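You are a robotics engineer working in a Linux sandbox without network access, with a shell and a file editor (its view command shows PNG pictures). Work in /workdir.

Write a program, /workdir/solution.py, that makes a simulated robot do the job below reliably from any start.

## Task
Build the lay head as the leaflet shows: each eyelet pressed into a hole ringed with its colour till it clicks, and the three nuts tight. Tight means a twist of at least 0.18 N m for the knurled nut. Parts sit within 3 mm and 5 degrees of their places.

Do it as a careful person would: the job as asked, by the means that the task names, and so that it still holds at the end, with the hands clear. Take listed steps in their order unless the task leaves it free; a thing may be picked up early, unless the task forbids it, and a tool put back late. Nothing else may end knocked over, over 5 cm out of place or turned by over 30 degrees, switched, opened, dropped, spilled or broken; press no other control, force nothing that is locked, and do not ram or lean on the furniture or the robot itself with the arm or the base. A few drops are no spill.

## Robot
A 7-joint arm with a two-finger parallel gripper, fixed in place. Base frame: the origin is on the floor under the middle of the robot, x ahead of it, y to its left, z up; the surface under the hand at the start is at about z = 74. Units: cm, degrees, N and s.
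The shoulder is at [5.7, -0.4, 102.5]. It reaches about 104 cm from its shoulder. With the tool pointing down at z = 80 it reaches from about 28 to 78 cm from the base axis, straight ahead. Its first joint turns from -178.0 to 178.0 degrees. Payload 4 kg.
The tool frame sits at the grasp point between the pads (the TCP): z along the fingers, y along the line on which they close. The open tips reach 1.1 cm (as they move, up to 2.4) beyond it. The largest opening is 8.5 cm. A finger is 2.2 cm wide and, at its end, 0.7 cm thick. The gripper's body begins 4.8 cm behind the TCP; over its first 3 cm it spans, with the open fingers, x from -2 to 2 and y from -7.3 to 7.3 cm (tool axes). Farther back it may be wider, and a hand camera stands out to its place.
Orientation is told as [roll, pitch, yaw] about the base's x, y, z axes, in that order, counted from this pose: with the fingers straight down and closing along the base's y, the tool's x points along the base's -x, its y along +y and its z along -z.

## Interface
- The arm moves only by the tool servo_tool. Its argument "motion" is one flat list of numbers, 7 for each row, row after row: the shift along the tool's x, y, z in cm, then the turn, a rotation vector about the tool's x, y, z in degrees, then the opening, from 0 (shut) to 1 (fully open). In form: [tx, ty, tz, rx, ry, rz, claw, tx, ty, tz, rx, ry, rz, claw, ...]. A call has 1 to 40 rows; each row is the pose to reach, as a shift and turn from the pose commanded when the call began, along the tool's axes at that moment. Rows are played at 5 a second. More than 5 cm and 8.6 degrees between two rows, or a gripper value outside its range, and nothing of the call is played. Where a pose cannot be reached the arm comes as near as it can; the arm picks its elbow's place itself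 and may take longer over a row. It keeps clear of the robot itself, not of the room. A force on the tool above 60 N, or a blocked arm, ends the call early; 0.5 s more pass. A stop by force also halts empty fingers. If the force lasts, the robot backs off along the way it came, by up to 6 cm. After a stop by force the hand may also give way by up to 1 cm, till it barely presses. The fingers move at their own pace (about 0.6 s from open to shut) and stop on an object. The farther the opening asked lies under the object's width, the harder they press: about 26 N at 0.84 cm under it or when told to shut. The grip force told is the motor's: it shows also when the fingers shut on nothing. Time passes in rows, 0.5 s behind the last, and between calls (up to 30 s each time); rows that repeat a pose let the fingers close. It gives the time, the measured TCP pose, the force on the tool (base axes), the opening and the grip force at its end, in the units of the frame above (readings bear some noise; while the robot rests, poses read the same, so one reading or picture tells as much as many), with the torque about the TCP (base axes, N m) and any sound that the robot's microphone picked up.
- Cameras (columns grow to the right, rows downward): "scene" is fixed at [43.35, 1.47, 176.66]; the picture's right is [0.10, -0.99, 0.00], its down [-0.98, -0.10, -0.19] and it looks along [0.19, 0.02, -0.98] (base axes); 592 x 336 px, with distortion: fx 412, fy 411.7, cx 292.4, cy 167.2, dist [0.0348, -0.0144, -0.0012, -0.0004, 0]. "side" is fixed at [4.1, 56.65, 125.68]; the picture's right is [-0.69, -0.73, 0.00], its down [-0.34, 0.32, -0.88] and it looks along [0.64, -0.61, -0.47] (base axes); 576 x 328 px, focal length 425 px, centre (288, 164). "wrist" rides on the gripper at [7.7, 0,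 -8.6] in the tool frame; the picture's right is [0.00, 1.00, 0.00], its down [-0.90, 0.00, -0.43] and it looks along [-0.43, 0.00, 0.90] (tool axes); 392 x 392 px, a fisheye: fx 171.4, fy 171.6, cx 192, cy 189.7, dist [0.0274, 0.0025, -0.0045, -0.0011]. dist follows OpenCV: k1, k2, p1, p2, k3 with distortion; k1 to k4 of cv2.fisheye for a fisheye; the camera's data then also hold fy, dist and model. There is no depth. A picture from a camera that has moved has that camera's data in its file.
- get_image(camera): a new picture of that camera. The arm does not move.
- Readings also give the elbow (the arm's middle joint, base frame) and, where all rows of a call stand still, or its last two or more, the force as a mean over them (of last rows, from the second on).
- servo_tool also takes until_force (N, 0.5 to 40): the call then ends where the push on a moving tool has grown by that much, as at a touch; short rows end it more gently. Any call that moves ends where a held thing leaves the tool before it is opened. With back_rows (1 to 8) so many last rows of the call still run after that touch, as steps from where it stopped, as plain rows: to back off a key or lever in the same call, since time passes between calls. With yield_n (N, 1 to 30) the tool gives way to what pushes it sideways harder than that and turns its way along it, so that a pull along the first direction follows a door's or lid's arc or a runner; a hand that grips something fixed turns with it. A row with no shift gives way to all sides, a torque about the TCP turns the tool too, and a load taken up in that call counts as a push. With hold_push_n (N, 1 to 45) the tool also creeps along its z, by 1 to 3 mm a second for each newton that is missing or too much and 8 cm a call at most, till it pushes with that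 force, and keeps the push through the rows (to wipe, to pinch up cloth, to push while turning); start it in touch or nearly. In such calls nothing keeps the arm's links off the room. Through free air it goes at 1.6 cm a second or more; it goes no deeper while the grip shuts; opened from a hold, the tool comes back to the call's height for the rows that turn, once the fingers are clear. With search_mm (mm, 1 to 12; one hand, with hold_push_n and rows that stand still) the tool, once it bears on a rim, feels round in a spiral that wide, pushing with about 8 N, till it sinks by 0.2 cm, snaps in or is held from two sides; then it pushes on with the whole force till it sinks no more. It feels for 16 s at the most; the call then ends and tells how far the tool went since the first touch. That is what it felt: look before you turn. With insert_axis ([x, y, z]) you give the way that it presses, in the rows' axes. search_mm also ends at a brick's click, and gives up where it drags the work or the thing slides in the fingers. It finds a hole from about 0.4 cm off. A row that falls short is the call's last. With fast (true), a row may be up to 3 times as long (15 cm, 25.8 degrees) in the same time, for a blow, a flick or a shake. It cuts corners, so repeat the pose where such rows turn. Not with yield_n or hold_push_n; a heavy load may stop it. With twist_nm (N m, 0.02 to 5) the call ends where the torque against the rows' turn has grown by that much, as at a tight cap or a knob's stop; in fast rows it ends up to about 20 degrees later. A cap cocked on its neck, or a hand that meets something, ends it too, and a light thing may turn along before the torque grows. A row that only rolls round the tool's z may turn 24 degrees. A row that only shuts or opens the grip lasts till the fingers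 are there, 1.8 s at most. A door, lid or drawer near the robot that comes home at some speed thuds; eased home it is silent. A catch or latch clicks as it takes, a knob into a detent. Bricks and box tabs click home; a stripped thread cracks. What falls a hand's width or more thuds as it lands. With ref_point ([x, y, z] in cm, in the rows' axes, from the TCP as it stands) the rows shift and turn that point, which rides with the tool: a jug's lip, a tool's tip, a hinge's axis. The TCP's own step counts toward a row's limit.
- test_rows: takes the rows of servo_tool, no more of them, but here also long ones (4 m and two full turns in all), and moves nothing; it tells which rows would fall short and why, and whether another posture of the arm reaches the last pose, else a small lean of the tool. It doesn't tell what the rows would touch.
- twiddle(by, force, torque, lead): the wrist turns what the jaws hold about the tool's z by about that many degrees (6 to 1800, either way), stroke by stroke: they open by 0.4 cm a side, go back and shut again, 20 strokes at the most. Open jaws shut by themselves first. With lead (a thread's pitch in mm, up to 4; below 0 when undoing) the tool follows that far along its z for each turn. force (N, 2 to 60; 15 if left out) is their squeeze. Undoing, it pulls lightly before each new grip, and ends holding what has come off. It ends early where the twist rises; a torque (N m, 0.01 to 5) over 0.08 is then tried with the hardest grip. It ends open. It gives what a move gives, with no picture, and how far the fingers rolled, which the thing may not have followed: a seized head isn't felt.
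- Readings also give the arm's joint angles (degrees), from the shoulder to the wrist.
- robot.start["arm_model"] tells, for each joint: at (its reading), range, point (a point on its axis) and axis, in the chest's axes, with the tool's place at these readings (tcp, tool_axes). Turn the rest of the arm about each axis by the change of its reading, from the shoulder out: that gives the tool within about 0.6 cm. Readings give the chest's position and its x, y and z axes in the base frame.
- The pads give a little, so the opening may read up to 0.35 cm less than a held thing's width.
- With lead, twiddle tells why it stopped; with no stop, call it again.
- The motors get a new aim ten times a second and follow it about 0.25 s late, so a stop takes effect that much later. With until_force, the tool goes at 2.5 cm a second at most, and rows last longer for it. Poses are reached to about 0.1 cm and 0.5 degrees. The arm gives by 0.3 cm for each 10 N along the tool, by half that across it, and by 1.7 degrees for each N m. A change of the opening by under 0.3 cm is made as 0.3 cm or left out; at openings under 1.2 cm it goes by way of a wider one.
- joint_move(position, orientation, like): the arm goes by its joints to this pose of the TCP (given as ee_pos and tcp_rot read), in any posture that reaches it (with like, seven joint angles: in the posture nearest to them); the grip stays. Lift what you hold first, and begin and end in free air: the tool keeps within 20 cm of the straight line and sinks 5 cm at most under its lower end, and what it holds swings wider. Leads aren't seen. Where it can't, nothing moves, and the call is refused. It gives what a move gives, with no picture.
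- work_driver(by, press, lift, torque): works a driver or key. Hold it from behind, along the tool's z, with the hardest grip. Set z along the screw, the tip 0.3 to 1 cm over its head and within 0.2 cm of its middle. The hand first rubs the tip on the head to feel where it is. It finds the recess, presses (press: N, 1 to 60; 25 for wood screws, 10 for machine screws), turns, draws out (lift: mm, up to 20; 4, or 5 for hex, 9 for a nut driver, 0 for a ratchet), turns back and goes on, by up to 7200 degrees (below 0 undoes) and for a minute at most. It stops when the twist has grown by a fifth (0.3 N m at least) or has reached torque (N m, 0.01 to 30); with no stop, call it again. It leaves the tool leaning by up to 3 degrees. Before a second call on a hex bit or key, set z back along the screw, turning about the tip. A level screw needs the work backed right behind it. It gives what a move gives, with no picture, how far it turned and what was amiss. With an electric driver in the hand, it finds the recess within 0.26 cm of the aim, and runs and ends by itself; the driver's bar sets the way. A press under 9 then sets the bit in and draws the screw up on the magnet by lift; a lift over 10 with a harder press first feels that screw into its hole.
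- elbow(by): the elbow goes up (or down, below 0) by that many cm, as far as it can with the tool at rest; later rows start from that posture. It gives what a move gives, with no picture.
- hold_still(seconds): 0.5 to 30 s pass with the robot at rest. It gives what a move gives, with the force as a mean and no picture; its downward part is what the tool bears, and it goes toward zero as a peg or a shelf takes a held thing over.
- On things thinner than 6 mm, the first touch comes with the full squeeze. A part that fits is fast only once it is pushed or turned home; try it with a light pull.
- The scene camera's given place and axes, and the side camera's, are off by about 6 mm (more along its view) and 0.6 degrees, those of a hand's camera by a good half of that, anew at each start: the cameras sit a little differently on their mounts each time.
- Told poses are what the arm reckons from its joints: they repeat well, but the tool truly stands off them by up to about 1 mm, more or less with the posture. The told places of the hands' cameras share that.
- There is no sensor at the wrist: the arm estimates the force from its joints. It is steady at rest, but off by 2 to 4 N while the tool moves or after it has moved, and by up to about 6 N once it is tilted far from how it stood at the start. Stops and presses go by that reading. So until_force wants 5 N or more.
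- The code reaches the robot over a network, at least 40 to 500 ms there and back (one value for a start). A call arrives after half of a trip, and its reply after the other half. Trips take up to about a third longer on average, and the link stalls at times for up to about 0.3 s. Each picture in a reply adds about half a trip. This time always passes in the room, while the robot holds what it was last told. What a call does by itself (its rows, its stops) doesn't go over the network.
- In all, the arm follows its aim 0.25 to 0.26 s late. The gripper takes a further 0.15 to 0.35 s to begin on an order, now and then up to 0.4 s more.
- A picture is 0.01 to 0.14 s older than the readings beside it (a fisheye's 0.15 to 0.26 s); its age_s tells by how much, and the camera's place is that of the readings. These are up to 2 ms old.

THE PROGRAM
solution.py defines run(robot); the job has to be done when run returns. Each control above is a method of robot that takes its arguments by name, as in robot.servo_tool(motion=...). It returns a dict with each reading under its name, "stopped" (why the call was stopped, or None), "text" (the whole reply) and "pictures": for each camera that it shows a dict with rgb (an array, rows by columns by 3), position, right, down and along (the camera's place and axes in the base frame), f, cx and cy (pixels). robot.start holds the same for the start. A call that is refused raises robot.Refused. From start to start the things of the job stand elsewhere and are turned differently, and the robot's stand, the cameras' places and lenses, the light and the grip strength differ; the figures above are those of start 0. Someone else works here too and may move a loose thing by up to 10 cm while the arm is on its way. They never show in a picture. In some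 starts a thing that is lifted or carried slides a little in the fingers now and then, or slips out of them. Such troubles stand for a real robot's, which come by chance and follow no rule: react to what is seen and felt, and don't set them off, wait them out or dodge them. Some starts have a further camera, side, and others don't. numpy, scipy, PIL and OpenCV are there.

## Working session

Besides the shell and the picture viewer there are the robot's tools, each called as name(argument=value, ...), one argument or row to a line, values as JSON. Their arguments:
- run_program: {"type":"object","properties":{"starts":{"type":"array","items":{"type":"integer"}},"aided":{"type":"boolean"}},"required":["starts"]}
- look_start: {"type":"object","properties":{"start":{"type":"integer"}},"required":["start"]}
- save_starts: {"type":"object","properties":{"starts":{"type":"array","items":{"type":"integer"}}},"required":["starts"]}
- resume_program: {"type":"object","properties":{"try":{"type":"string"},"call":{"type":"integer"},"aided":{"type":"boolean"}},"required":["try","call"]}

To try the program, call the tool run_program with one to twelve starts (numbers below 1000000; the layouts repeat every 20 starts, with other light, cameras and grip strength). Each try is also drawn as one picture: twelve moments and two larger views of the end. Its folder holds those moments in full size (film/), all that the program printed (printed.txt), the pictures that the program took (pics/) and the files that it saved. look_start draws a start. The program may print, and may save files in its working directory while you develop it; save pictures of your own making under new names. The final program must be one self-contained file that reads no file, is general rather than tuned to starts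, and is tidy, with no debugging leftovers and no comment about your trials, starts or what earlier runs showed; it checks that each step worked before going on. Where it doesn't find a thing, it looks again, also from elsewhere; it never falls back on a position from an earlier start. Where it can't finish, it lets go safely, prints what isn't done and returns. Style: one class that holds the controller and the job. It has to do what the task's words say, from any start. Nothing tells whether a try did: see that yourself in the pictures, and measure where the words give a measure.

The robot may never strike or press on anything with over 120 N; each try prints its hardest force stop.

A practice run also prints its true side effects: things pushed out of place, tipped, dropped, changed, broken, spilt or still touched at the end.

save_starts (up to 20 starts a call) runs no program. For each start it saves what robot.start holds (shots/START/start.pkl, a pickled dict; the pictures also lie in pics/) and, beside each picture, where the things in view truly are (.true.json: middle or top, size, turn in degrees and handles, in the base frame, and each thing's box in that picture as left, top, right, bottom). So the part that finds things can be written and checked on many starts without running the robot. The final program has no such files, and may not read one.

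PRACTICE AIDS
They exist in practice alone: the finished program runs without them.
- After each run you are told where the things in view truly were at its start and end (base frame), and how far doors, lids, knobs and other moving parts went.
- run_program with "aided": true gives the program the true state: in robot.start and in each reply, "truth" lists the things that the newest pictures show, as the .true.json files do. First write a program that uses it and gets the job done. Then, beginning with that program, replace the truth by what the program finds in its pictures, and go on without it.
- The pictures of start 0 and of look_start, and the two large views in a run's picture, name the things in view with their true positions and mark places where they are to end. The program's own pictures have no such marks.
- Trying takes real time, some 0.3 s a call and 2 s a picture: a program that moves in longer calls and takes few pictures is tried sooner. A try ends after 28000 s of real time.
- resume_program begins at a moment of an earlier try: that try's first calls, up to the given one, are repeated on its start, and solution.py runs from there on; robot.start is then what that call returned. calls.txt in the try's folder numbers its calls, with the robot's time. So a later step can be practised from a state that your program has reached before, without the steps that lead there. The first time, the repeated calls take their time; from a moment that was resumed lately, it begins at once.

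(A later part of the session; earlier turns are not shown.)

run_program(
  starts=[1,3,4,5,6,7],
  aided=true,
)

```text
start 1: the program ran to its end; ended at 1416 s after 632 calls; force stops 0; side effects: none; picture: runs/013_start1/film.png
truly, at the start (base frame, cm): lay plate middle [69.8, 2.0, 78.4], turned -88.0 degrees; die carrier middle [74.2, -21.4, 75.1], turned -95.0 degrees; closing die middle [61.9, -33.7, 75.4], turned -73.0 degrees; long spacer middle [62.0, -13.5, 77.3], turned -90.0 degrees; long spacer middle [62.0, -20.0, 77.3], turned -90.0 degrees; long spacer middle [62.0, -26.5, 77.3], turned -90.0 degrees; pink eyelet middle [58.5, 34.8, 75.6], turned -90.0 degrees; pink eyelet middle [64.1, 40.2, 75.6], turned -90.0 degrees; pink eyelet middle [58.5, 24.0, 75.6], turned -90.0 degrees; black eyelet middle [64.1, 29.4, 75.6], turned -90.0 degrees; white eyelet middle [69.7, 34.8, 75.6], turned -90.0 degrees; white eyelet middle [58.5, 40.2, 75.6], turned -86.0 degrees; black eyelet middle [69.7, 24.0, 75.6], turned -90.0 degrees; white eyelet middle [58.5, 29.4, 75.6], turned -91.0 degrees; white eyelet middle [64.1, 34.8, 75.6], turned -90.0 degrees; black eyelet middle [69.7, 40.2, 75.6], turned -90.0 degrees
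truly, at the end (base frame, cm): lay plate middle [69.9, 2.0, 78.4], turned -88.0 degrees; die carrier middle [71.5, 2.0, 82.3], turned -88.0 degrees; closing die middle [69.9, 2.0, 83.4], turned -43.0 degrees; long spacer middle [76.3, 2.1, 78.7], turned -67.0 degrees; long spacer middle [66.6, 7.5, 78.7], turned -64.0 degrees; long spacer middle [66.8, -3.6, 78.7], turned -73.0 degrees; pink eyelet middle [66.5, 1.9, 76.2], turned -88.0 degrees; pink eyelet middle [71.6, -0.9, 76.2], turned -122.0 degrees; pink eyelet middle [71.5, 5.0, 76.2], turned -111.0 degrees; black eyelet middle [74.2, 9.9, 76.2], turned -126.0 degrees; white eyelet middle [68.5, -6.9, 76.2], turned -170.0 degrees; white eyelet middle [78.4, -0.9, 76.2], turned -146.0 degrees; black eyelet middle [60.9, 1.7, 76.2], turned -108.0 degrees; white eyelet middle [78.2, 5.3, 76.2], turned -92.0 degrees; white eyelet middle [62.8, 7.6, 76.3], turned -113.0 degrees; black eyelet middle [74.6, -5.7, 76.2], turned -125.0 degrees
Trying again: the fingers met something beside the white

start 3: the program ran to its end; ended at 382 s after 210 calls; force stops 0; side effects: head eyelet10 is still touched; picture: runs/013_start3/film.png
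truly, at the start (base frame, cm): lay plate middle [64.1, 7.0, 78.4], turned -93.0 degrees; die carrier middle [74.9, -16.9, 75.1], turned -63.0 degrees; closing die middle [58.6, -33.1, 75.4], turned -77.0 degrees; long spacer middle [62.0, -13.5, 77.3], turned -90.0 degrees; long spacer middle [62.0, -20.0, 77.3], turned -90.0 degrees; long spacer middle [62.0, -26.5, 77.3], turned -90.0 degrees; pink eyelet middle [58.5, 34.8, 75.6], turned -90.0 degrees; pink eyelet middle [64.1, 40.2, 75.6], turned -90.0 degrees; pink eyelet middle [58.5, 24.0, 75.6], turned -90.0 degrees; black eyelet middle [64.0, 29.4, 75.6], turned -87.0 degrees; white eyelet middle [69.7, 34.8, 75.6], turned -90.0 degrees; white eyelet middle [58.5, 40.2, 75.6], turned -90.0 degrees; black eyelet middle [69.7, 24.0, 75.6], turned -90.0 degrees; white eyelet middle [58.5, 29.4, 75.6], turned -90.0 degrees; white eyelet middle [64.1, 34.8, 75.6], turned -90.0 degrees; black eyelet middle [69.7, 40.2, 75.6], turned -90.0 degrees
truly, at the end (base frame, cm): lay plate middle [64.1, 7.0, 78.4], turned -93.0 degrees; die carrier middle [74.9, -16.9, 75.1], turned -63.0 degrees; closing die middle [58.6, -33.1, 75.4], turned -77.0 degrees; long spacer middle [62.0, -13.5, 77.3], turned -90.0 degrees; long spacer middle [62.0, -20.0, 77.3], turned -90.0 degrees; long spacer middle [62.0, -26.5, 77.3], turned -90.0 degrees; pink eyelet middle [60.7, 7.2, 76.2], turned -90.0 degrees; pink eyelet middle [65.7, 4.0, 76.2], turned -120.0 degrees; pink eyelet middle [66.0, 9.9, 76.2], turned -145.0 degrees; black eyelet middle [64.0, 29.4, 75.6], turned -87.0 degrees; white eyelet middle [69.7, 34.8, 75.6], turned -90.0 degrees; white eyelet middle [58.5, 40.2, 75.6], turned -90.0 degrees; black eyelet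 middle [69.7, 24.0, 75.6], turned -90.0 degrees; white eyelet middle [72.7, 9.7, 76.1], turned -97.0 degrees; white eyelet middle [64.1, 34.8, 75.6], turned -90.0 degrees; black eyelet middle [69.7, 40.2, 75.6], turned -90.0 degrees
Trying again: the white eyelet did not click
Trying again: the white stops 1.7 cm above its seat
Trying again: the white stops 1.7 cm above its seat
CRASH RuntimeError('the white stops 1.7 cm above its seat')

start 4: the program ran to its end; ended at 1675 s after 601 calls; force stops 0; side effects: none; picture: runs/013_start4/film.png
truly, at the start (base frame, cm): lay plate middle [70.1, 4.4, 78.4], turned -92.0 degrees; die carrier middle [79.4, -21.3, 75.1], turned -87.0 degrees; closing die middle [67.1, -35.0, 75.4], turned -111.0 degrees; long spacer middle [62.0, -13.5, 77.3], turned -90.0 degrees; long spacer middle [62.0, -20.0, 77.3], turned -90.0 degrees; long spacer middle [62.0, -26.5, 77.3], turned -90.0 degrees; pink eyelet middle [58.5, 34.8, 75.6], turned -90.0 degrees; pink eyelet middle [64.1, 40.2, 75.6], turned -90.0 degrees; pink eyelet middle [58.5, 24.0, 75.6], turned -90.0 degrees; black eyelet middle [64.1, 29.4, 75.6], turned -90.0 degrees; white eyelet middle [69.7, 34.8, 75.6], turned -90.0 degrees; white eyelet middle [58.5, 40.2, 75.6], turned -90.0 degrees; black eyelet middle [69.7, 24.0, 75.6], turned -90.0 degrees; white eyelet middle [58.5, 29.4, 75.6], turned -90.0 degrees; white eyelet middle [64.1, 34.8, 75.6], turned -90.0 degrees; black eyelet middle [69.7, 40.2, 75.6], turned -90.0 degrees
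truly, at the end (base frame, cm): lay plate middle [70.1, 4.4, 78.4], turned -92.0 degrees; die carrier middle [71.6, 4.4, 82.3], turned -92.0 degrees; closing die middle [70.1, 4.4, 83.4], turned -75.0 degrees; long spacer middle [76.5, 4.2, 78.7], turned -62.0 degrees; long spacer middle [67.1, 10.0, 78.7], turned -59.0 degrees; long spacer middle [66.7, -1.1, 78.7], turned -67.0 degrees; pink eyelet middle [66.7, 4.5, 76.2], turned -85.0 degrees; pink eyelet middle [71.7, 1.4, 76.2], turned -125.0 degrees; pink eyelet middle [71.9, 7.3, 76.2], turned -110.0 degrees; black eyelet middle [74.8, 12.1, 76.2], turned -132.0 degrees; white eyelet middle [68.2, -4.4, 76.2], turned 180.0 degrees; white eyelet middle [78.4, 1.1, 76.2], turned -175.0 degrees; black eyelet middle [61.1, 4.7, 76.2], turned -104.0 degrees; white eyelet middle [78.6, 7.2, 76.2], turned -75.0 degrees; white eyelet middle [68.8, 13.3, 76.2], turned -85.0 degrees; black eyelet middle [74.3, -3.5, 76.2], turned -125.0 degrees

start 5: the program ran to its end; ended at 1503 s after 657 calls; force stops 0; side effects: none; picture: runs/013_start5/film.png
truly, at the start (base frame, cm): lay plate middle [61.5, 4.2, 78.4], turned -108.0 degrees; die carrier middle [74.5, -21.8, 75.1], turned -102.0 degrees; closing die middle [66.0, -37.2, 75.4], turned -112.0 degrees; long spacer middle [62.0, -13.5, 77.3], turned -90.0 degrees; long spacer middle [62.0, -20.0, 77.3], turned -90.0 degrees; long spacer middle [62.0, -26.5, 77.3], turned -90.0 degrees; pink eyelet middle [58.5, 34.8, 75.6], turned -90.0 degrees; pink eyelet middle [64.1, 40.2, 75.6], turned -90.0 degrees; pink eyelet middle [58.5, 24.0, 75.6], turned -90.0 degrees; black eyelet middle [64.1, 29.4, 75.6], turned -90.0 degrees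; white eyelet middle [69.7, 34.8, 75.6], turned -90.0 degrees; white eyelet middle [58.5, 40.2, 75.6], turned -80.0 degrees; black eyelet middle [69.7, 24.0, 75.6], turned -90.0 degrees; white eyelet middle [58.5, 29.4, 75.6], turned -90.0 degrees; white eyelet middle [64.1, 34.8, 75.6], turned -90.0 degrees; black eyelet middle [69.7, 40.2, 75.6], turned -90.0 degrees
truly, at the end (base frame, cm): lay plate middle [61.5, 4.3, 78.4], turned -109.0 degrees; die carrier middle [63.1, 3.7, 82.3], turned -109.0 degrees; closing die middle [61.5, 4.3, 83.4], turned -77.0 degrees; long spacer middle [67.6, 2.2, 78.7], turned -66.0 degrees; long spacer middle [60.2, 10.6, 78.7], turned -59.0 degrees; long spacer middle [56.7, 0.0, 78.7], turned -68.0 degrees; pink eyelet middle [64.0, 6.5, 76.2], turned -125.0 degrees; pink eyelet middle [58.2, 5.3, 76.2], turned -105.0 degrees; pink eyelet middle [62.1, 0.9, 76.2], turned -115.0 degrees; black eyelet middle [68.2, 10.2, 76.2], turned -95.0 degrees; white eyelet middle [68.5, -1.4, 76.2], turned 177.0 degrees; white eyelet middle [70.5, 4.5, 76.2], turned -105.0 degrees; black eyelet middle [52.9, 7.1, 76.2], turned -105.0 degrees; white eyelet middle [53.1, 1.0, 76.2], turned -120.0 degrees; white eyelet middle [57.2, -3.7, 76.2], turned -175.0 degrees; black eyelet middle [63.3, -4.6, 76.2], turned -125.0 degrees
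Trying again: the fingers met something beside the pink

start 6: the program ran to its end; ended at 524 s after 284 calls; force stops 0; side effects: head eyelet4 is still touched; picture: runs/013_start6/film.png
truly, at the start (base frame, cm): lay plate middle [62.4, 5.6, 78.4], turned -87.0 degrees; die carrier middle [80.6, -19.9, 75.1], turned -116.0 degrees; closing die middle [63.0, -33.2, 75.4], turned -69.0 degrees; long spacer middle [62.0, -13.5, 77.3], turned -90.0 degrees; long spacer middle [62.0, -20.0, 77.3], turned -90.0 degrees; long spacer middle [62.0, -26.5, 77.3], turned -90.0 degrees; pink eyelet middle [58.5, 34.8, 75.6], turned -90.0 degrees; pink eyelet middle [64.1, 40.2, 75.6], turned -90.0 degrees; pink eyelet middle [58.5, 24.0, 75.6], turned -90.0 degrees; black eyelet middle [64.1, 29.4, 75.6], turned -90.0 degrees; white eyelet middle [69.7, 34.8, 75.6], turned -90.0 degrees; white eyelet middle [58.5, 40.2, 75.6], turned -90.0 degrees; black eyelet middle [69.7, 24.0, 75.6], turned -90.0 degrees; white eyelet middle [58.5, 29.4, 75.6], turned -90.0 degrees; white eyelet middle [64.1, 34.8, 75.6], turned -90.0 degrees; black eyelet middle [69.7, 40.2, 75.6], turned -90.0 degrees
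truly, at the end (base frame, cm): lay plate middle [62.4, 5.6, 78.4], turned -87.0 degrees; die carrier middle [80.6, -19.9, 75.1], turned -116.0 degrees; closing die middle [63.0, -33.2, 75.4], turned -69.0 degrees; long spacer middle [62.0, -13.5, 77.3], turned -90.0 degrees; long spacer middle [62.0, -20.0, 77.3], turned -90.0 degrees; long spacer middle [62.0, -26.5, 77.3], turned -90.0 degrees; pink eyelet middle [59.0, 5.4, 76.2], turned -80.0 degrees; pink eyelet middle [64.3, 2.8, 76.2], turned -120.0 degrees; pink eyelet middle [63.9, 8.7, 76.2], turned -105.0 degrees; black eyelet middle [64.1, 29.4, 75.6], turned -90.0 degrees; white eyelet middle [55.8, -0.7, 77.9], turned -121.0 degrees; white eyelet middle [55.2, 11.0, 76.2], turned -110.0 degrees; black eyelet middle [69.7, 24.0, 75.6], turned -90.0 degrees; white eyelet middle [70.7, 9.2, 76.2], turned -90.0 degrees; white eyelet middle [55.9, -0.6, 76.1], turned -120.0 degrees; black eyelet middle [69.7, 40.2, 75.6], turned -90.0 degrees
Trying again: the white eyelet did not click
Trying again: the white stops 1.6 cm above its seat
Trying again: the white stops 1.7 cm above its seat
CRASH RuntimeError('the white stops 1.6 cm above its seat')

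start 7: the program ran to its end; ended at 582 s after 359 calls; force stops 0; side effects: head eyelet6 is still touched; picture: runs/013_start7/film.png
truly, at the start (base frame, cm): lay plate middle [63.1, 6.4, 78.4], turned -78.0 degrees; die carrier middle [80.0, -22.0, 75.1], turned -118.0 degrees; closing die middle [68.1, -32.8, 75.4], turned -89.0 degrees; long spacer middle [62.0, -13.5, 77.3], turned -90.0 degrees; long spacer middle [62.0, -20.0, 77.3], turned -90.0 degrees; long spacer middle [62.0, -26.5, 77.3], turned -90.0 degrees; pink eyelet middle [58.5, 34.8, 75.6], turned -90.0 degrees; pink eyelet middle [64.1, 40.2, 75.6], turned -90.0 degrees; pink eyelet middle [58.5, 24.0, 75.6], turned -90.0 degrees; black eyelet middle [64.1, 29.4, 75.6], turned -90.0 degrees; white eyelet middle [69.7, 34.8, 75.6], turned -90.0 degrees; white eyelet middle [58.5, 40.2, 75.6], turned -90.0 degrees; black eyelet middle [69.7, 24.0, 75.6], turned -90.0 degrees; white eyelet middle [58.5, 29.4, 75.6], turned -90.0 degrees; white eyelet middle [64.1, 34.8, 75.6], turned -90.0 degrees; black eyelet middle [69.7, 40.2, 75.6], turned -90.0 degrees
truly, at the end (base frame, cm): lay plate middle [63.1, 6.4, 78.4], turned -78.0 degrees; die carrier middle [80.0, -22.0, 75.1], turned -118.0 degrees; closing die middle [68.1, -32.8, 75.4], turned -89.0 degrees; long spacer middle [62.0, -13.5, 77.3], turned -90.0 degrees; long spacer middle [62.0, -20.0, 77.3], turned -90.0 degrees; long spacer middle [62.0, -26.5, 77.3], turned -90.0 degrees; pink eyelet middle [65.4, 3.9, 76.2], turned -120.0 degrees; pink eyelet middle [59.8, 5.7, 76.2], turned -150.0 degrees; pink eyelet middle [64.1, 9.7, 76.2], turned -105.0 degrees; black eyelet middle [65.9,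 15.0, 76.2], turned -115.0 degrees; white eyelet middle [63.5, -2.6, 76.2], turned -160.0 degrees; white eyelet middle [57.6, -0.7, 76.2], turned -125.0 degrees; black eyelet middle [65.7, 14.8, 77.9], turned -109.0 degrees; white eyelet middle [70.7, 11.2, 76.2], turned -80.0 degrees; white eyelet middle [55.1, 10.6, 76.2], turned -110.0 degrees; black eyelet middle [69.7, 40.2, 75.6], turned -90.0 degrees
Trying again: the black eyelet did not click
Trying again: the black stops 1.7 cm above its seat
Trying again: the black stops 1.7 cm above its seat
CRASH RuntimeError('the black stops 1.6 cm above its seat')
```

```bash
cd /workdir; ls; ls dev; ls runs; cat dev/mk.sh; cat dev/p1_head.py
```

```text
dev
pics
runs
shots
solution.py
start0
ba0.py
base.py
geo.py
lg.sh
meas.py
meas2.py
mk.sh
p1_head.py
p2_vision.py
p3_ctrl.py
p4_test.py
show.py
t1.py
t2.py
t3.py
tail_log.py
vt.py
x_torque.py
002_start0
003_start0
004_start0
005_start0
006_start0
007_start9
008_start1
008_start17
008_start2
008_start3
008_start4
008_start5
008_start6
008_start7
009_start0
010_start0
011_start2
012_start2
013_start1
013_start3
013_start4
013_start5
013_start6
013_start7
#!/bin/bash
# mk.sh [clean|extra file]
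cd /workdir
if [ "$1" = clean ]; then cat dev/p1_head.py dev/p2_vision.py dev/p3_ctrl.py > solution.py
else cat dev/p1_head.py dev/p2_vision.py dev/p3_ctrl.py $1 dev/tail_log.py > solution.py; fi
cd /tmp && python3 -c "exec(open('/workdir/solution.py').read())" && wc -l /workdir/solution.py
"""Builds the lay head: eyelets, spacers, die carrier, nuts and closing die, in the leaflet's order.

All places come from the wrist camera, whose mount is first calibrated on the lay plate.
Units: cm, degrees, N. A pose is a pair (position, rotation matrix) in the base frame; a stance is a
pose of the hand, written as (x, y, z, yaw, tilt).
"""
from itertools import islice
from types import SimpleNamespace

import cv2
import numpy as np
from scipy.optimize import least_squares
from scipy.spatial.transform import Rotation

UP = np.array([0.0, 0.0, 1.0])
FINGERS_DOWN = np.diag([-1.0, 1.0, -1.0])

# The arm and its hand.
SHOULDER = np.array([6.0, 0.0, 102.5])
WRIST_TO_TCP = 30.95
EASY_REACH, FULL_REACH = 72.0, 73.2            # shoulder to wrist
WORK_POSTURE = [-35, 50, -80, 85, -130, -90, -40]   # wrist flipped, so joint 7 is mid-range
FULL_GAP, PAD_HALF_WIDTH = 8.5, 1.1
LENS = np.array([7.7, 0.0, -8.68])
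LENS_AXES = np.array([[0.0, 1.0, 0.0], [-0.90259, 0.0, -0.43051], [-0.43051, 0.0, 0.90259]])

TABLE_LEVEL = 74.0                              # roughly; a touch on the plate refines it

# The lay plate; its frame is in the middle of its top face, with x towards a stud.
PLATE_RADIUS, PLATE_HEIGHT = 11.0, 2.2
STUD_CIRCLE, STUD_RADIUS, STUD_HEIGHT = 6.4, 0.4, 6.5
STUDS = [(STUD_CIRCLE, a) for a in (0, 120, 240)]
HOLES = [(3.4, a) for a in (60, 180, 300)] + [(9.0, a) for a in range(20, 360, 40)]
RING_RADII, RING_HALF_WIDTH = [1.5] * 3 + [1.25] * 9, 0.13
ARM_THICKNESS, ARM_HALF_WIDTH = 0.8, 1.15

# The loose parts; a part's frame is in the middle of its top face. Each is a head (its radius and
# depth) on a stem (its radius). grip: how far the finger tips go down it; stored: its top above the
# table; seat: its top above the plate once fitted; entry: how far above that it meets its hole or stud.
FIELDS = ("radius", "bore", "head", "stem", "height", "grip", "stored", "seat", "entry")
PARTS = {kind: SimpleNamespace(**dict(zip(FIELDS, values))) for kind, values in {
    "pink":    (1.30, 0.63, 0.80, 0.80, 1.70, 0.68, 2.40, 0.80, 0.9),
    "white":   (1.05, 0.42, 0.80, 0.60, 1.70, 0.68, 2.40, 0.80, 0.9),
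    "black":   (1.05, 0.42, 0.80, 0.60, 1.70, 0.68, 2.40, 0.80, 0.9),
    "spacer":  (0.80, 0.43, 5.00, 0.80, 5.00, 2.40, 5.80, 5.00, 6.5),
    "carrier": (2.58, 2.06, 1.40, 2.58, 2.20, 1.25, 2.20, 7.20, 1.5),
    "nut":     (1.39, 0.46, 1.35, 0.85, 2.15, 1.10, 2.95, 7.95, 0.7),
    "die":     (2.00, 1.15, 2.80, 2.00, 2.80, 1.20, 2.80, 8.60, 1.4),
}.items()}
EYELETS = ("pink", "white", "black")

NUT_PITCH, NUT_TORQUE = 1.25, 0.3               # mm, N m

TABLE_COLOUR = np.array([100.0, 104.0, 94.0])   # pictures are balanced to this
YELLOWNESS = np.array([0.5, 0.5, -1.0])
EDGE_STRENGTH = 4.5                             # grey levels per pixel


# ---------------------------------------------------------------- geometry

def turn(vector):
    return Rotation.from_rotvec(vector, degrees=True).as_matrix()


def polar(radius, angle, z=0.0):
    angle = np.radians(angle)
    return np.stack(np.broadcast_arrays(radius * np.cos(angle), radius * np.sin(angle), z), -1)


def hand_rotation(yaw, tilt=0.0):
    """Fingers down, tilted away from the camera about the closing line, then turned by yaw."""
    return turn([0, 0, yaw]) @ turn([0, -tilt, 0]) @ FINGERS_DOWN


def pose_of(stance):
    return np.array(stance[:3], float), hand_rotation(*stance[3:])


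def stance_of(pose, yaw_near):
    (x, y, z), rotation = pose
    yaw = np.degrees(np.arctan2(-rotation[0, 1], rotation[1, 1]))
    tilt = np.degrees(np.arctan2(rotation[:, 2] @ polar(1.0, yaw), -rotation[2, 2]))
    return np.array([x, y, z, yaw_near + wrapped(yaw - yaw_near, 360), tilt])


def raised(stance, height):
    return stance + [0, 0, height, 0, 0]


def wrapped(angle, period):
    return (angle + period / 2) % period - period / 2


def bearing(point):
    return np.degrees(np.arctan2(point[1], point[0] - SHOULDER[0]))


def heading(rotation):
    return np.degrees(np.arctan2(rotation[1, 0], rotation[0, 0]))


def lean(rotation):
    return np.degrees(np.arccos(np.clip(rotation[2, 2], -1, 1)))


def apply(pose, points):
    return pose[0] + np.asarray(points, float) @ pose[1].T


def compose(first, second):
    return apply(first, second[0]), first[1] @ second[1]


def inverse(pose):
    return -pose[0] @ pose[1], pose[1].T


def relative(pose, points):
    return (np.asarray(points, float) - pose[0]) @ pose[1]


def level_distance(a, b):
    return np.linalg.norm((np.asarray(a) - b)[..., :2], axis=-1)


def tip_length(gap):
    """How far the finger tips reach beyond the TCP at this opening."""
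    return np.interp(gap, [0, 1.7, 2.5, 3.83, 5.12, 6.8, 8.5], [2.37, 2.42, 2.37, 2.25, 2.06, 1.68, 1.06])


def wrist_of(stance):
    """The wrist's place as seen from the shoulder."""
    return stance[:3] - WRIST_TO_TCP * hand_rotation(*stance[3:])[:, 2] - SHOULDER


def reach(stance):
    return np.linalg.norm(wrist_of(stance))


def within_reach(stance):
    """The stance, drawn level towards the shoulder if the arm cannot get there."""
    wrist = wrist_of(stance)
    share = np.sqrt(FULL_REACH ** 2 - wrist[2] ** 2) / np.hypot(*wrist[:2])
    return stance + np.r_[wrist[:2] * min(share - 1, 0), 0, 0, 0]


def plan_grasp(kind, tilt, twist=0.0):
    """An upright part's pose in the tool frame; twist is the part's heading less the hand's yaw."""
    part, level = PARTS[kind], hand_rotation(0, tilt).T
    depth = max(part.grip - PAD_HALF_WIDTH * abs(np.sin(np.radians(tilt))), 0.65 * part.grip)
    return tip_length(2 * part.radius) * UP + depth * level[:, 2], level @ turn([0, 0, twist])


def grasp_angles(grasp):
    """The tilt at which the hand holds the part upright, and the part's twist."""
    tilt = np.degrees(np.arctan2(-grasp[1][0, 2], -grasp[1][2, 2]))
    return tilt, heading(hand_rotation(0, tilt) @ grasp[1])


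def holding_stance(grasp, top, yaw):
    tilt, _ = grasp_angles(grasp)
    return np.r_[top - hand_rotation(yaw, tilt) @ grasp[0], yaw, tilt]


def hand_boxes(gap):
    """The hand as boxes (low corner, high corner) in the tool frame, for its half with y > 0."""
    half, tip = gap / 2, tip_length(gap)
    return np.array([
        [[-1.1, half, tip - 3.8], [1.1, half + 0.75, tip]],
        [[-0.9, half, tip - 4.0], [0.9, half + 1.55, tip - 0.5]],
        [[-2.0, max(half - 1.2, 0), -5.0], [2.0, half + 3.2, tip - 3.7]],
        [[-2.0, 0, -8.0], [2.0, 7.0, -4.0]],
        [[-4.2, 0, -16.0], [4.2, 5.0, -7.0]],
    ])


def hand_clearance(tool, gap, obstacles):
    """The least distance between the hand with its camera and spheres (x, y, z, radius)."""
    boxes = np.concatenate([hand_boxes(gap), [[[5.0, 0, -13.0], [11.0, 2.2, -7.6]]]])
    points = relative(tool, obstacles[:, :3])
    points[:, 1] = np.abs(points[:, 1])
    outside = np.maximum(np.maximum(boxes[:, None, 0] - points, points - boxes[:, None, 1]), 0)
    return (np.linalg.norm(outside, axis=-1) - obstacles[:, 3]).min()


def cylinders(kind, pose):
    """Upright cylinders (top, radius, height) that together fill a part."""
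    part = PARTS[kind]
    if kind != "carrier":
        return [(pose[0], part.radius, part.height)]
    return [(pose[0], part.radius, part.height)] + [
        (apply(pose, polar(radius, angle, -part.head)), ARM_HALF_WIDTH, ARM_THICKNESS)
        for _, angle in STUDS for radius in np.linspace(2.8, STUD_CIRCLE, 5)]


def post(top, radius, height):
    """Spheres that stand for an upright cylinder."""
    rim = polar(max(radius - 0.3, 0), np.arange(0, 360, 30))
    return np.array([[*(top + point - depth * UP), 0.3]
                     for depth in np.arange(0.3, max(height, 0.4), 0.7) for point in rim])
```

```bash
cd /workdir; cat dev/p2_vision.py
```

```text
# ---------------------------------------------------------------- pictures

def make_view(picture, tool, gap, mount):
    """A colour-balanced wrist picture with its gradients and the pose it was taken from."""
    image = picture["rgb"].astype(np.float32)
    pixels = image[20:200, 40:-40].reshape(-1, 3)
    high, low = pixels.max(1), pixels.min(1)
    dull = pixels[(high - low < 0.3 * high) & (high > 35) & (high < 200)]
    if len(dull) > 500:
        image *= (TABLE_COLOUR / np.median(dull, 0)).astype(np.float32)
    smooth = cv2.GaussianBlur(image, (0, 0), 0.6)
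    view = SimpleNamespace(image=image, tool=tool, gap=gap, dist=np.array(picture["dist"]),
                           focal=np.array([picture["f"], picture["fy"]]),
                           centre=np.array([picture["cx"], picture["cy"]]),
                           gradient=[cv2.Scharr(smooth, -1, *d, scale=1 / 32) for d in ((1, 0), (0, 1))])
    set_mount(view, mount)
    return view


def set_mount(view, mount):
    """Places the lens; mount is its shift and turn from the nominal place, in the tool frame."""
    view.eye = apply(view.tool, LENS + mount[:3])
    view.axes = LENS_AXES @ turn(mount[3:]).T @ view.tool[1].T


def from_hand(view, mount):
    """The same picture, with places told in the tool frame."""
    view = SimpleNamespace(**{**vars(view), "tool": (np.zeros(3), np.eye(3))})
    set_mount(view, mount)
    return view


def project(view, points):
    local = (np.asarray(points, float) - view.eye) @ view.axes.T
    across = np.hypot(local[..., 0], local[..., 1]) + 1e-9
    angle = np.arctan2(across, local[..., 2])
    bent = angle * np.polyval([*view.dist[::-1], 1.0], np.minimum(angle, 1.4) ** 2)
    return local[..., :2] * (bent / across)[..., None] * view.focal + view.centre


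def sample(image, pixels):
    grid = pixels.reshape(-1, pixels.shape[-2], 2).astype(np.float32)
    values = cv2.remap(image, grid, None, cv2.INTER_CUBIC, borderMode=cv2.BORDER_REPLICATE)
    return values.reshape(*pixels.shape[:-1], -1)


def in_sight(view, points):
    """Which points lie within the picture and are not hidden by the hand."""
    ray = points - view.eye
    seen = ray @ view.axes[2] > 0.5 * np.linalg.norm(ray, axis=-1)
    eye, ray = relative(view.tool, view.eye), ray @ view.tool[1] + 1e-9
    for side in ([1, 1, 1], [1, -1, 1]):
        for box in hand_boxes(view.gap) * side:
            first, second = (box[0] - eye) / ray, (box[1] - eye) / ray
            enter, leave = np.minimum(first, second).max(-1), np.maximum(first, second).min(-1)
            seen &= (enter > leave) | (enter > 1) | (leave < 0)
    return seen


def colour_at(view, points):
    """The median colour at those of the points that are in sight."""
    seen = in_sight(view, points)
    if seen.sum() < 3:
        return np.full(3, np.nan)
    return np.median(sample(view.image, project(view, points[seen])), 0)


def ring_colour(view, centre, radius):
    return colour_at(view, centre + polar(radius, np.arange(0, 360, 15)))


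def is_yellow(colour):
    red, green, blue = np.moveaxis(colour, -1, 0)
    return (red > 1.3 * blue) & (green > 1.2 * blue) & (red > 70)


def is_blue(colour):
    red, green, blue = np.moveaxis(colour, -1, 0)
    return (blue > 1.35 * red) & (blue > 1.12 * green)


def has_colour(view, kind, pose):
    """Whether the colours on a part's top and in its bore are those of its kind; glare may bleach the top."""
    part = PARTS[kind]
    top, bore = (colour_at(view, apply(pose, polar(radius, np.arange(0, 360, 15))))
                 for radius in ((part.radius + part.bore) / 2, 0.55 * part.bore))
    if kind == "nut":
        return is_yellow(top) and bore[1] < 0.7 * top[1]
    if kind == "carrier":
        return is_blue(top)
    if is_yellow(top) or is_blue(top + 15):
        return False
    reddish = top[0] > 1.15 * top[1] or bore[0] > 1.3 * bore[1] + 8
    if kind == "pink":
        return reddish and top[0] > 120
    if kind == "white":
        return not reddish and top[1] > 140 and bore[1] > 0.36 * top[1]
    if kind == "black":
        return top[1] < 135 and bore[1] < top[1] + 5
    return top[1] > 60 and bore[1] < 0.8 * top[1]


def plan_view(view, z, step):
    """The picture as seen from above on the level z: (image, places, which are in sight)."""
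    half = 1.25 * (view.eye[2] - z)
    axis = np.arange(-half, half, step)
    places = np.stack(np.meshgrid(view.eye[0] + axis, view.eye[1] + axis, [z], indexing="ij"), -1)[:, :, 0]
    seen = in_sight(view, places[::4, ::4]).repeat(4, 0).repeat(4, 1)[:len(axis), :len(axis)]
    return sample(view.image, project(view, places)), places, seen


def find_circles(view, radii, z, least=0.3):
    """The centres of concentric level circles at height z, the clearest first, with their scores."""
    step = max(0.1, radii[0] / 22)
    image, places, seen = plan_view(view, z, step)
    pixel = (view.eye[2] - z) / view.focal[0] / step
    image = cv2.GaussianBlur(image, (0, 0), max(0.6 * pixel, 0.7))
    gx, gy = (cv2.Scharr(image, -1, *d, scale=max(pixel, 1) / 32) for d in ((0, 1), (1, 0)))
    weight = seen / ((gx * gx + gy * gy).sum(-1) + (1.5 * EDGE_STRENGTH) ** 2)
    field = [(gx * gx - gy * gy).sum(-1) * weight, 2 * (gx * gy).sum(-1) * weight]
    size = int(radii[0] / step) + 3
    x, y = np.mgrid[-size:size + 1, -size:size + 1]
    rings = sum(np.exp(-2 * (np.hypot(x, y) - radius / step) ** 2) for radius in radii)
    doubled = 2 * np.arctan2(y, x)
    score = sum(cv2.filter2D(part, -1, rings * wave(doubled) / rings.sum(), borderType=cv2.BORDER_CONSTANT)
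                for part, wave in zip(field, (np.cos, np.sin)))
    peaks = (score >= cv2.dilate(score, np.ones((size, size)))) & (score > least) & seen
    order = np.argsort(-score[peaks])
    return list(zip(places[peaks][order], score[peaks][order]))


# ---------------------------------------------------------------- edge models
# A model maps the lens's place to (edges, solids). An edge point is a row: place, tangent, outward
# normal, the colour weights of a signal that rises outwards (zero: any change of colour), and a
# group. Glare and blur shift the edges of a group alike. Group RIDGE is the middle of a painted line.
# A solid is an upright cylinder (x, y, bottom, top, radius) that may hide edges.

RIDGE, OUTLINE, BORE, BRIGHT, DARK = range(5)


def circle(centre, radius, group=OUTLINE, signal=(0, 0, 0), angles=None):
    if angles is None:
        angles = np.linspace(0, 360, int(np.clip(32 * radius, 20, 160)), endpoint=False)
    outward = polar(1.0, angles)
    return np.hstack([centre + radius * outward, polar(1.0, angles + 90), outward,
                      np.tile([*signal, group], (len(angles), 1))])


def line(start, end, outward, count, group=OUTLINE):
    along = (end - start) / np.linalg.norm(end - start)
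    return np.hstack([np.linspace(start, end, count), np.tile([*along, *outward, 0, 0, 0, group], (count, 1))])


def part_model(kind, eye):
    """The edges of a loose part, for a lens at eye in the part's frame."""
    part = PARTS[kind]
    edges = [circle(0 * UP, part.radius), circle(0 * UP, part.bore, BORE)]
    solids = [(0, 0, -part.head, 0, part.radius), (0, 0, -part.height, -part.head, part.stem)]
    if kind == "carrier":
        for _, angle in STUDS:
            hole, side = polar(STUD_CIRCLE, angle, -part.head), polar(1.0, angle + 90)
            edges += [circle(hole, 0.43, BORE), circle(hole, ARM_HALF_WIDTH, angles=angle + np.linspace(-90, 90, 13))]
            edges += [line(polar(3.0, angle, -part.head) + s * ARM_HALF_WIDTH * side,
                           hole + s * ARM_HALF_WIDTH * side, s * side, 12) for s in (-1, 1)]
        return np.vstack(edges), solids
    edges.append(circle(-part.head * UP, part.radius, DARK))
    distance = np.hypot(*eye[:2])
    if distance > 2 * part.radius:
        for sign in (-1, 1):
            side = polar(1.0, np.degrees(np.arctan2(eye[1], eye[0]) + sign * np.arccos(part.radius / distance)))
            edges.append(line(part.radius * side, part.radius * side - part.head * UP, side,
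                              2 + int(2 * part.head), DARK))
    return np.vstack(edges), solids


def plate_model(eye, eyelets, solids):
    """The plate's rim and painted rings, and the heads of the eyelets (kind, seat) that are in."""
    rim = circle(0 * UP, PLATE_RADIUS, OUTLINE, -YELLOWNESS)
    edges = [rim[((eye - rim[:, :3]) * rim[:, 6:9]).sum(1) < 0.5]]
    for hole, radius in zip(HOLES, RING_RADII):
        centre = polar(*hole)
        kind = next((kind for kind, seat in eyelets if level_distance(seat[0], centre) < 0.5), None)
        if kind is None:
            edges.append(circle(centre, radius, RIDGE, YELLOWNESS))
            continue
        part, group = PARTS[kind], DARK if kind == "black" else BRIGHT
        top = circle(centre + part.head * UP, part.radius, group, YELLOWNESS)
        behind = eye + (top[:, :3] - eye) * eye[2] / (eye[2] - part.head)
        edges += [circle(centre, radius + RING_HALF_WIDTH, group, YELLOWNESS),
                  top[level_distance(behind, centre) > radius + RING_HALF_WIDTH + 0.05]]
        solids = solids + [(*centre[:2], 0, part.head, part.radius + 0.15)]
    return np.vstack(edges), solids


def hidden(points, eye, solids):
    """Which points have one of the solids between them and the eye."""
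    x, y, bottom, top, radius = np.array(solids, float).T[:, :, None]
    ray = eye - points + 1e-9
    low, high = (bottom + 0.03 - points[:, 2]) / ray[:, 2], (top - 0.03 - points[:, 2]) / ray[:, 2]
    enter, leave = np.maximum(np.minimum(low, high), 0), np.minimum(np.maximum(low, high), 1)
    dx, dy = points[:, 0] - x, points[:, 1] - y
    nearest = np.clip(-(dx * ray[:, 0] + dy * ray[:, 1]) / (ray[:, :2] ** 2).sum(1), enter, leave)
    return ((enter < leave) & (np.hypot(dx + nearest * ray[:, 0], dy + nearest * ray[:, 1]) < radius - 0.03)).any(0)


def visible_edges(view, model, pose):
    """The model's edge points in sight, with their pixels and their normals in the picture."""
    eye = relative(pose, view.eye)
    edges, solids = model(eye)
    edges = edges[~hidden(edges[:, :3], eye, solids) & in_sight(view, apply(pose, edges[:, :3]))]
    pixels, along, outward = (project(view, apply(pose, edges[:, :3] + 0.01 * shift))
                              for shift in (0, edges[:, 3:6], edges[:, 6:9]))
    normals = (along - pixels)[:, ::-1] * [1, -1]
    normals *= np.where(((outward - pixels) * normals).sum(1) < 0, -1, 1)[:, None]
    return edges, pixels, normals / (np.linalg.norm(normals, axis=1, keepdims=True) + 1e-12)


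def edge_response(view, edges, normals, pixels):
    """How strongly the picture changes across each edge point, at a row of pixels for each."""
    def change(places):
        return sum(sample(view.gradient[i], places) * normals[:, i, None, None] for i in (0, 1))

    ridge, signal = edges[:, 12, None, None] == RIDGE, edges[:, None, 9:12]
    beside = 1.5 * ridge * normals[:, None]
    across = change(pixels + beside)
    if ridge.any():
        across = np.where(ridge, (across - change(pixels - beside)) / 2, across)
    return np.where(signal.any(-1), (across * signal).sum(-1), np.linalg.norm(across, axis=-1))


def match_edges(view, edges, pixels, normals, span):
    """The nearest clear edge across each point: its offset in pixels, and whether there is one."""
    offsets = np.arange(-span - 0.25, span + 0.26, 0.25)
    response = edge_response(view, edges, normals, pixels[:, None] + offsets[:, None] * normals[:, None])
    before, middle, after = response[:, :-2], response[:, 1:-1], response[:, 2:]
    peaks = (middle >= before) & (middle > after) & (middle > EDGE_STRENGTH)
    merit = peaks * np.sqrt(np.abs(middle)) * np.exp(-(offsets[1:-1] / span) ** 2)
    best = np.arange(len(edges)), merit.argmax(1)
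    fraction = 0.5 * (before - after)[best] / np.minimum((before - 2 * middle + after)[best], -1e-6)
    return offsets[1:-1][best[1]] + 0.25 * np.clip(fraction, -1, 1), peaks[best]


def fit_edges(view, model, pose, freedom, search=0):
    """Moves a model onto the picture's edges; freedom is how far (x, y, z, three turns) may plausibly go.

    With search, it first looks that many pixels around. The result holds the pose and, as quality,
    the share of the visible edge points that lie on an edge.
    """
    spread = np.r_[freedom, np.full(5, 0.25)]
    free, state = spread > 0, np.zeros(len(spread))

    def posed():
        return pose[0] + state[:3], turn(state[3:6]) @ pose[1]

    def solve(edges, normals, targets, scale):
        def residuals(values):
            state[free] = values
            miss = ((project(view, apply(posed(), edges[:, :3])) - targets) * normals).sum(1)
            miss = (miss + state[6 + edges[:, 12].astype(int)]) / scale
            return np.r_[np.sign(miss) * np.sqrt(np.log1p(miss ** 2)), values / spread[free]]
        state[free] = least_squares(residuals, state[free], max_nfev=8).x

    fit = SimpleNamespace(pose=pose, quality=0.0, count=0)
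    for span in ([None] if search else []) + [2.0, 1.5, 1.25, 1.0]:
        edges, pixels, normals = visible_edges(view, model, posed())
        if len(edges) < 15:
            return fit
        if span is None:
            shifts = np.mgrid[-search:search + 0.1:0.7, -search:search + 0.1:0.7].reshape(2, -1).T
            response = edge_response(view, edges, normals, pixels[:, None] + shifts)
            score = np.sqrt(np.clip(response, 0, 8 * EDGE_STRENGTH)).mean(0)
            solve(edges, normals, pixels + shifts[score.argmax()], 2.0)
            continue
        swell = state[6 + edges[:, 12].astype(int), None] * normals
        offsets, found = match_edges(view, edges, pixels + swell, normals, span)
        targets = pixels + swell + offsets[:, None] * normals
        solve(edges[found], normals[found], targets[found], 0.3 * span + 0.2)
    fit.points, fit.normals, fit.targets = edges[found, :3], normals[found], (targets - swell)[found]
    fit.pose, fit.quality, fit.count, fit.swell = posed(), found.mean(), int(found.sum()), state[6:]
    return fit


def fit_part(view, kind, pose, freedom, search=0):
    return fit_edges(view, lambda eye: part_model(kind, eye), pose, freedom, search)


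def carrier_heading(view, top):
    """Which way the carrier's arms point, and how much of them shows blue there."""
    angles = np.arange(-60, 60, 2.0)
    spokes = np.array([polar(r, angles + a + side, -PARTS["carrier"].head)
                       for _, a in STUDS for r in (4.0, 5.2) for side in (-8, 0, 8)]).swapaxes(0, 1)
    blue = is_blue(sample(view.image, project(view, top + spokes))).mean(1)
    mean = np.angle((blue * np.exp(3j * np.radians(angles))).sum(), deg=True) / 3
    return mean, blue.max() - blue.min()


def find_parts(view, kind, z):
    """The fits of all upright parts of a kind whose top is at about z."""
    part, fits = PARTS[kind], []
    for top, _ in find_circles(view, (part.radius, part.bore), z)[:30]:
        if not has_colour(view, kind, (top, np.eye(3))):
            continue
        yaw, arms = carrier_heading(view, top) if kind == "carrier" else (0, 1)
        if arms > 0.5:
            freedom = (1, 1, 0.05, 0, 0, 5 * (kind == "carrier"))
            fits.append(fit_part(view, kind, (top, turn([0, 0, yaw])), freedom, search=2))
    return [fit for fit in fits if fit.quality > 0.75]


def find_plate(view, z):
    """Rough poses of the plate, from its yellow disc and the pattern of its holes."""
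    poses = []
    for centre, _ in find_circles(view, (PLATE_RADIUS,), z, least=0.15)[:3]:
        if is_yellow(ring_colour(view, centre, PLATE_RADIUS - 0.5)):
            angles = np.arange(-60, 60, 1.0)
            spots = np.array([polar(radius, angles + angle) + offset for radius, angle in HOLES
                              for offset in polar(1.1, np.arange(0, 360, 45))]
                             + [polar(radius, angles + angle) for radius, angle in HOLES] * 4).swapaxes(0, 1)
            colours = sample(view.image, project(view, centre + spots))
            other = (~is_yellow(colours) & in_sight(view, centre + spots)).mean(1)
            best = angles[np.convolve(np.tile(other, 3), np.hanning(11), "same")[120:240].argmax()]
            poses += [(centre, turn([0, 0, (best + step + 60) % 120 - 60])) for step in (0, 40, 80)]
    return poses



def adjust_mount(views, fits, plate):
    """The camera mount and plate pose that suit all the fits together, and the typical miss in pixels."""
    def posed(values):
        return plate[0] + [*values[6:8], 0], turn([0, 0, values[8]]) @ plate[1]

    def misses(values):
        for view in views:
            set_mount(view, values[:6])
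        return np.concatenate([((project(view, apply(posed(values), fit.points)) - fit.targets) * fit.normals).sum(1)
                               for view, fit in zip(views, fits)])

    best = least_squares(lambda values: np.r_[misses(values), 0.5 * values[:6]], np.zeros(9),
                         loss="soft_l1", f_scale=0.3).x
    return best[:6], posed(best), np.median(np.abs(misses(best)))


def ring_kinds(views, plate):
    """The colours of the painted rings, told against the yellow round them: three black, three pink."""
    red, green, _ = np.transpose([
        np.nanmean([ring_colour(view, centre, radius) - ring_colour(view, centre, radius + 0.45) for view in views], 0)
        for centre, radius in zip((apply(plate, polar(*hole)) for hole in HOLES), RING_RADII)])
    black = np.argsort(red)[:3]
    pink = [index for index in np.argsort(green - 0.5 * red) if index not in black][:3]
    return ["black" if index in black else "pink" if index in pink else "white" for index in range(len(HOLES))]
```

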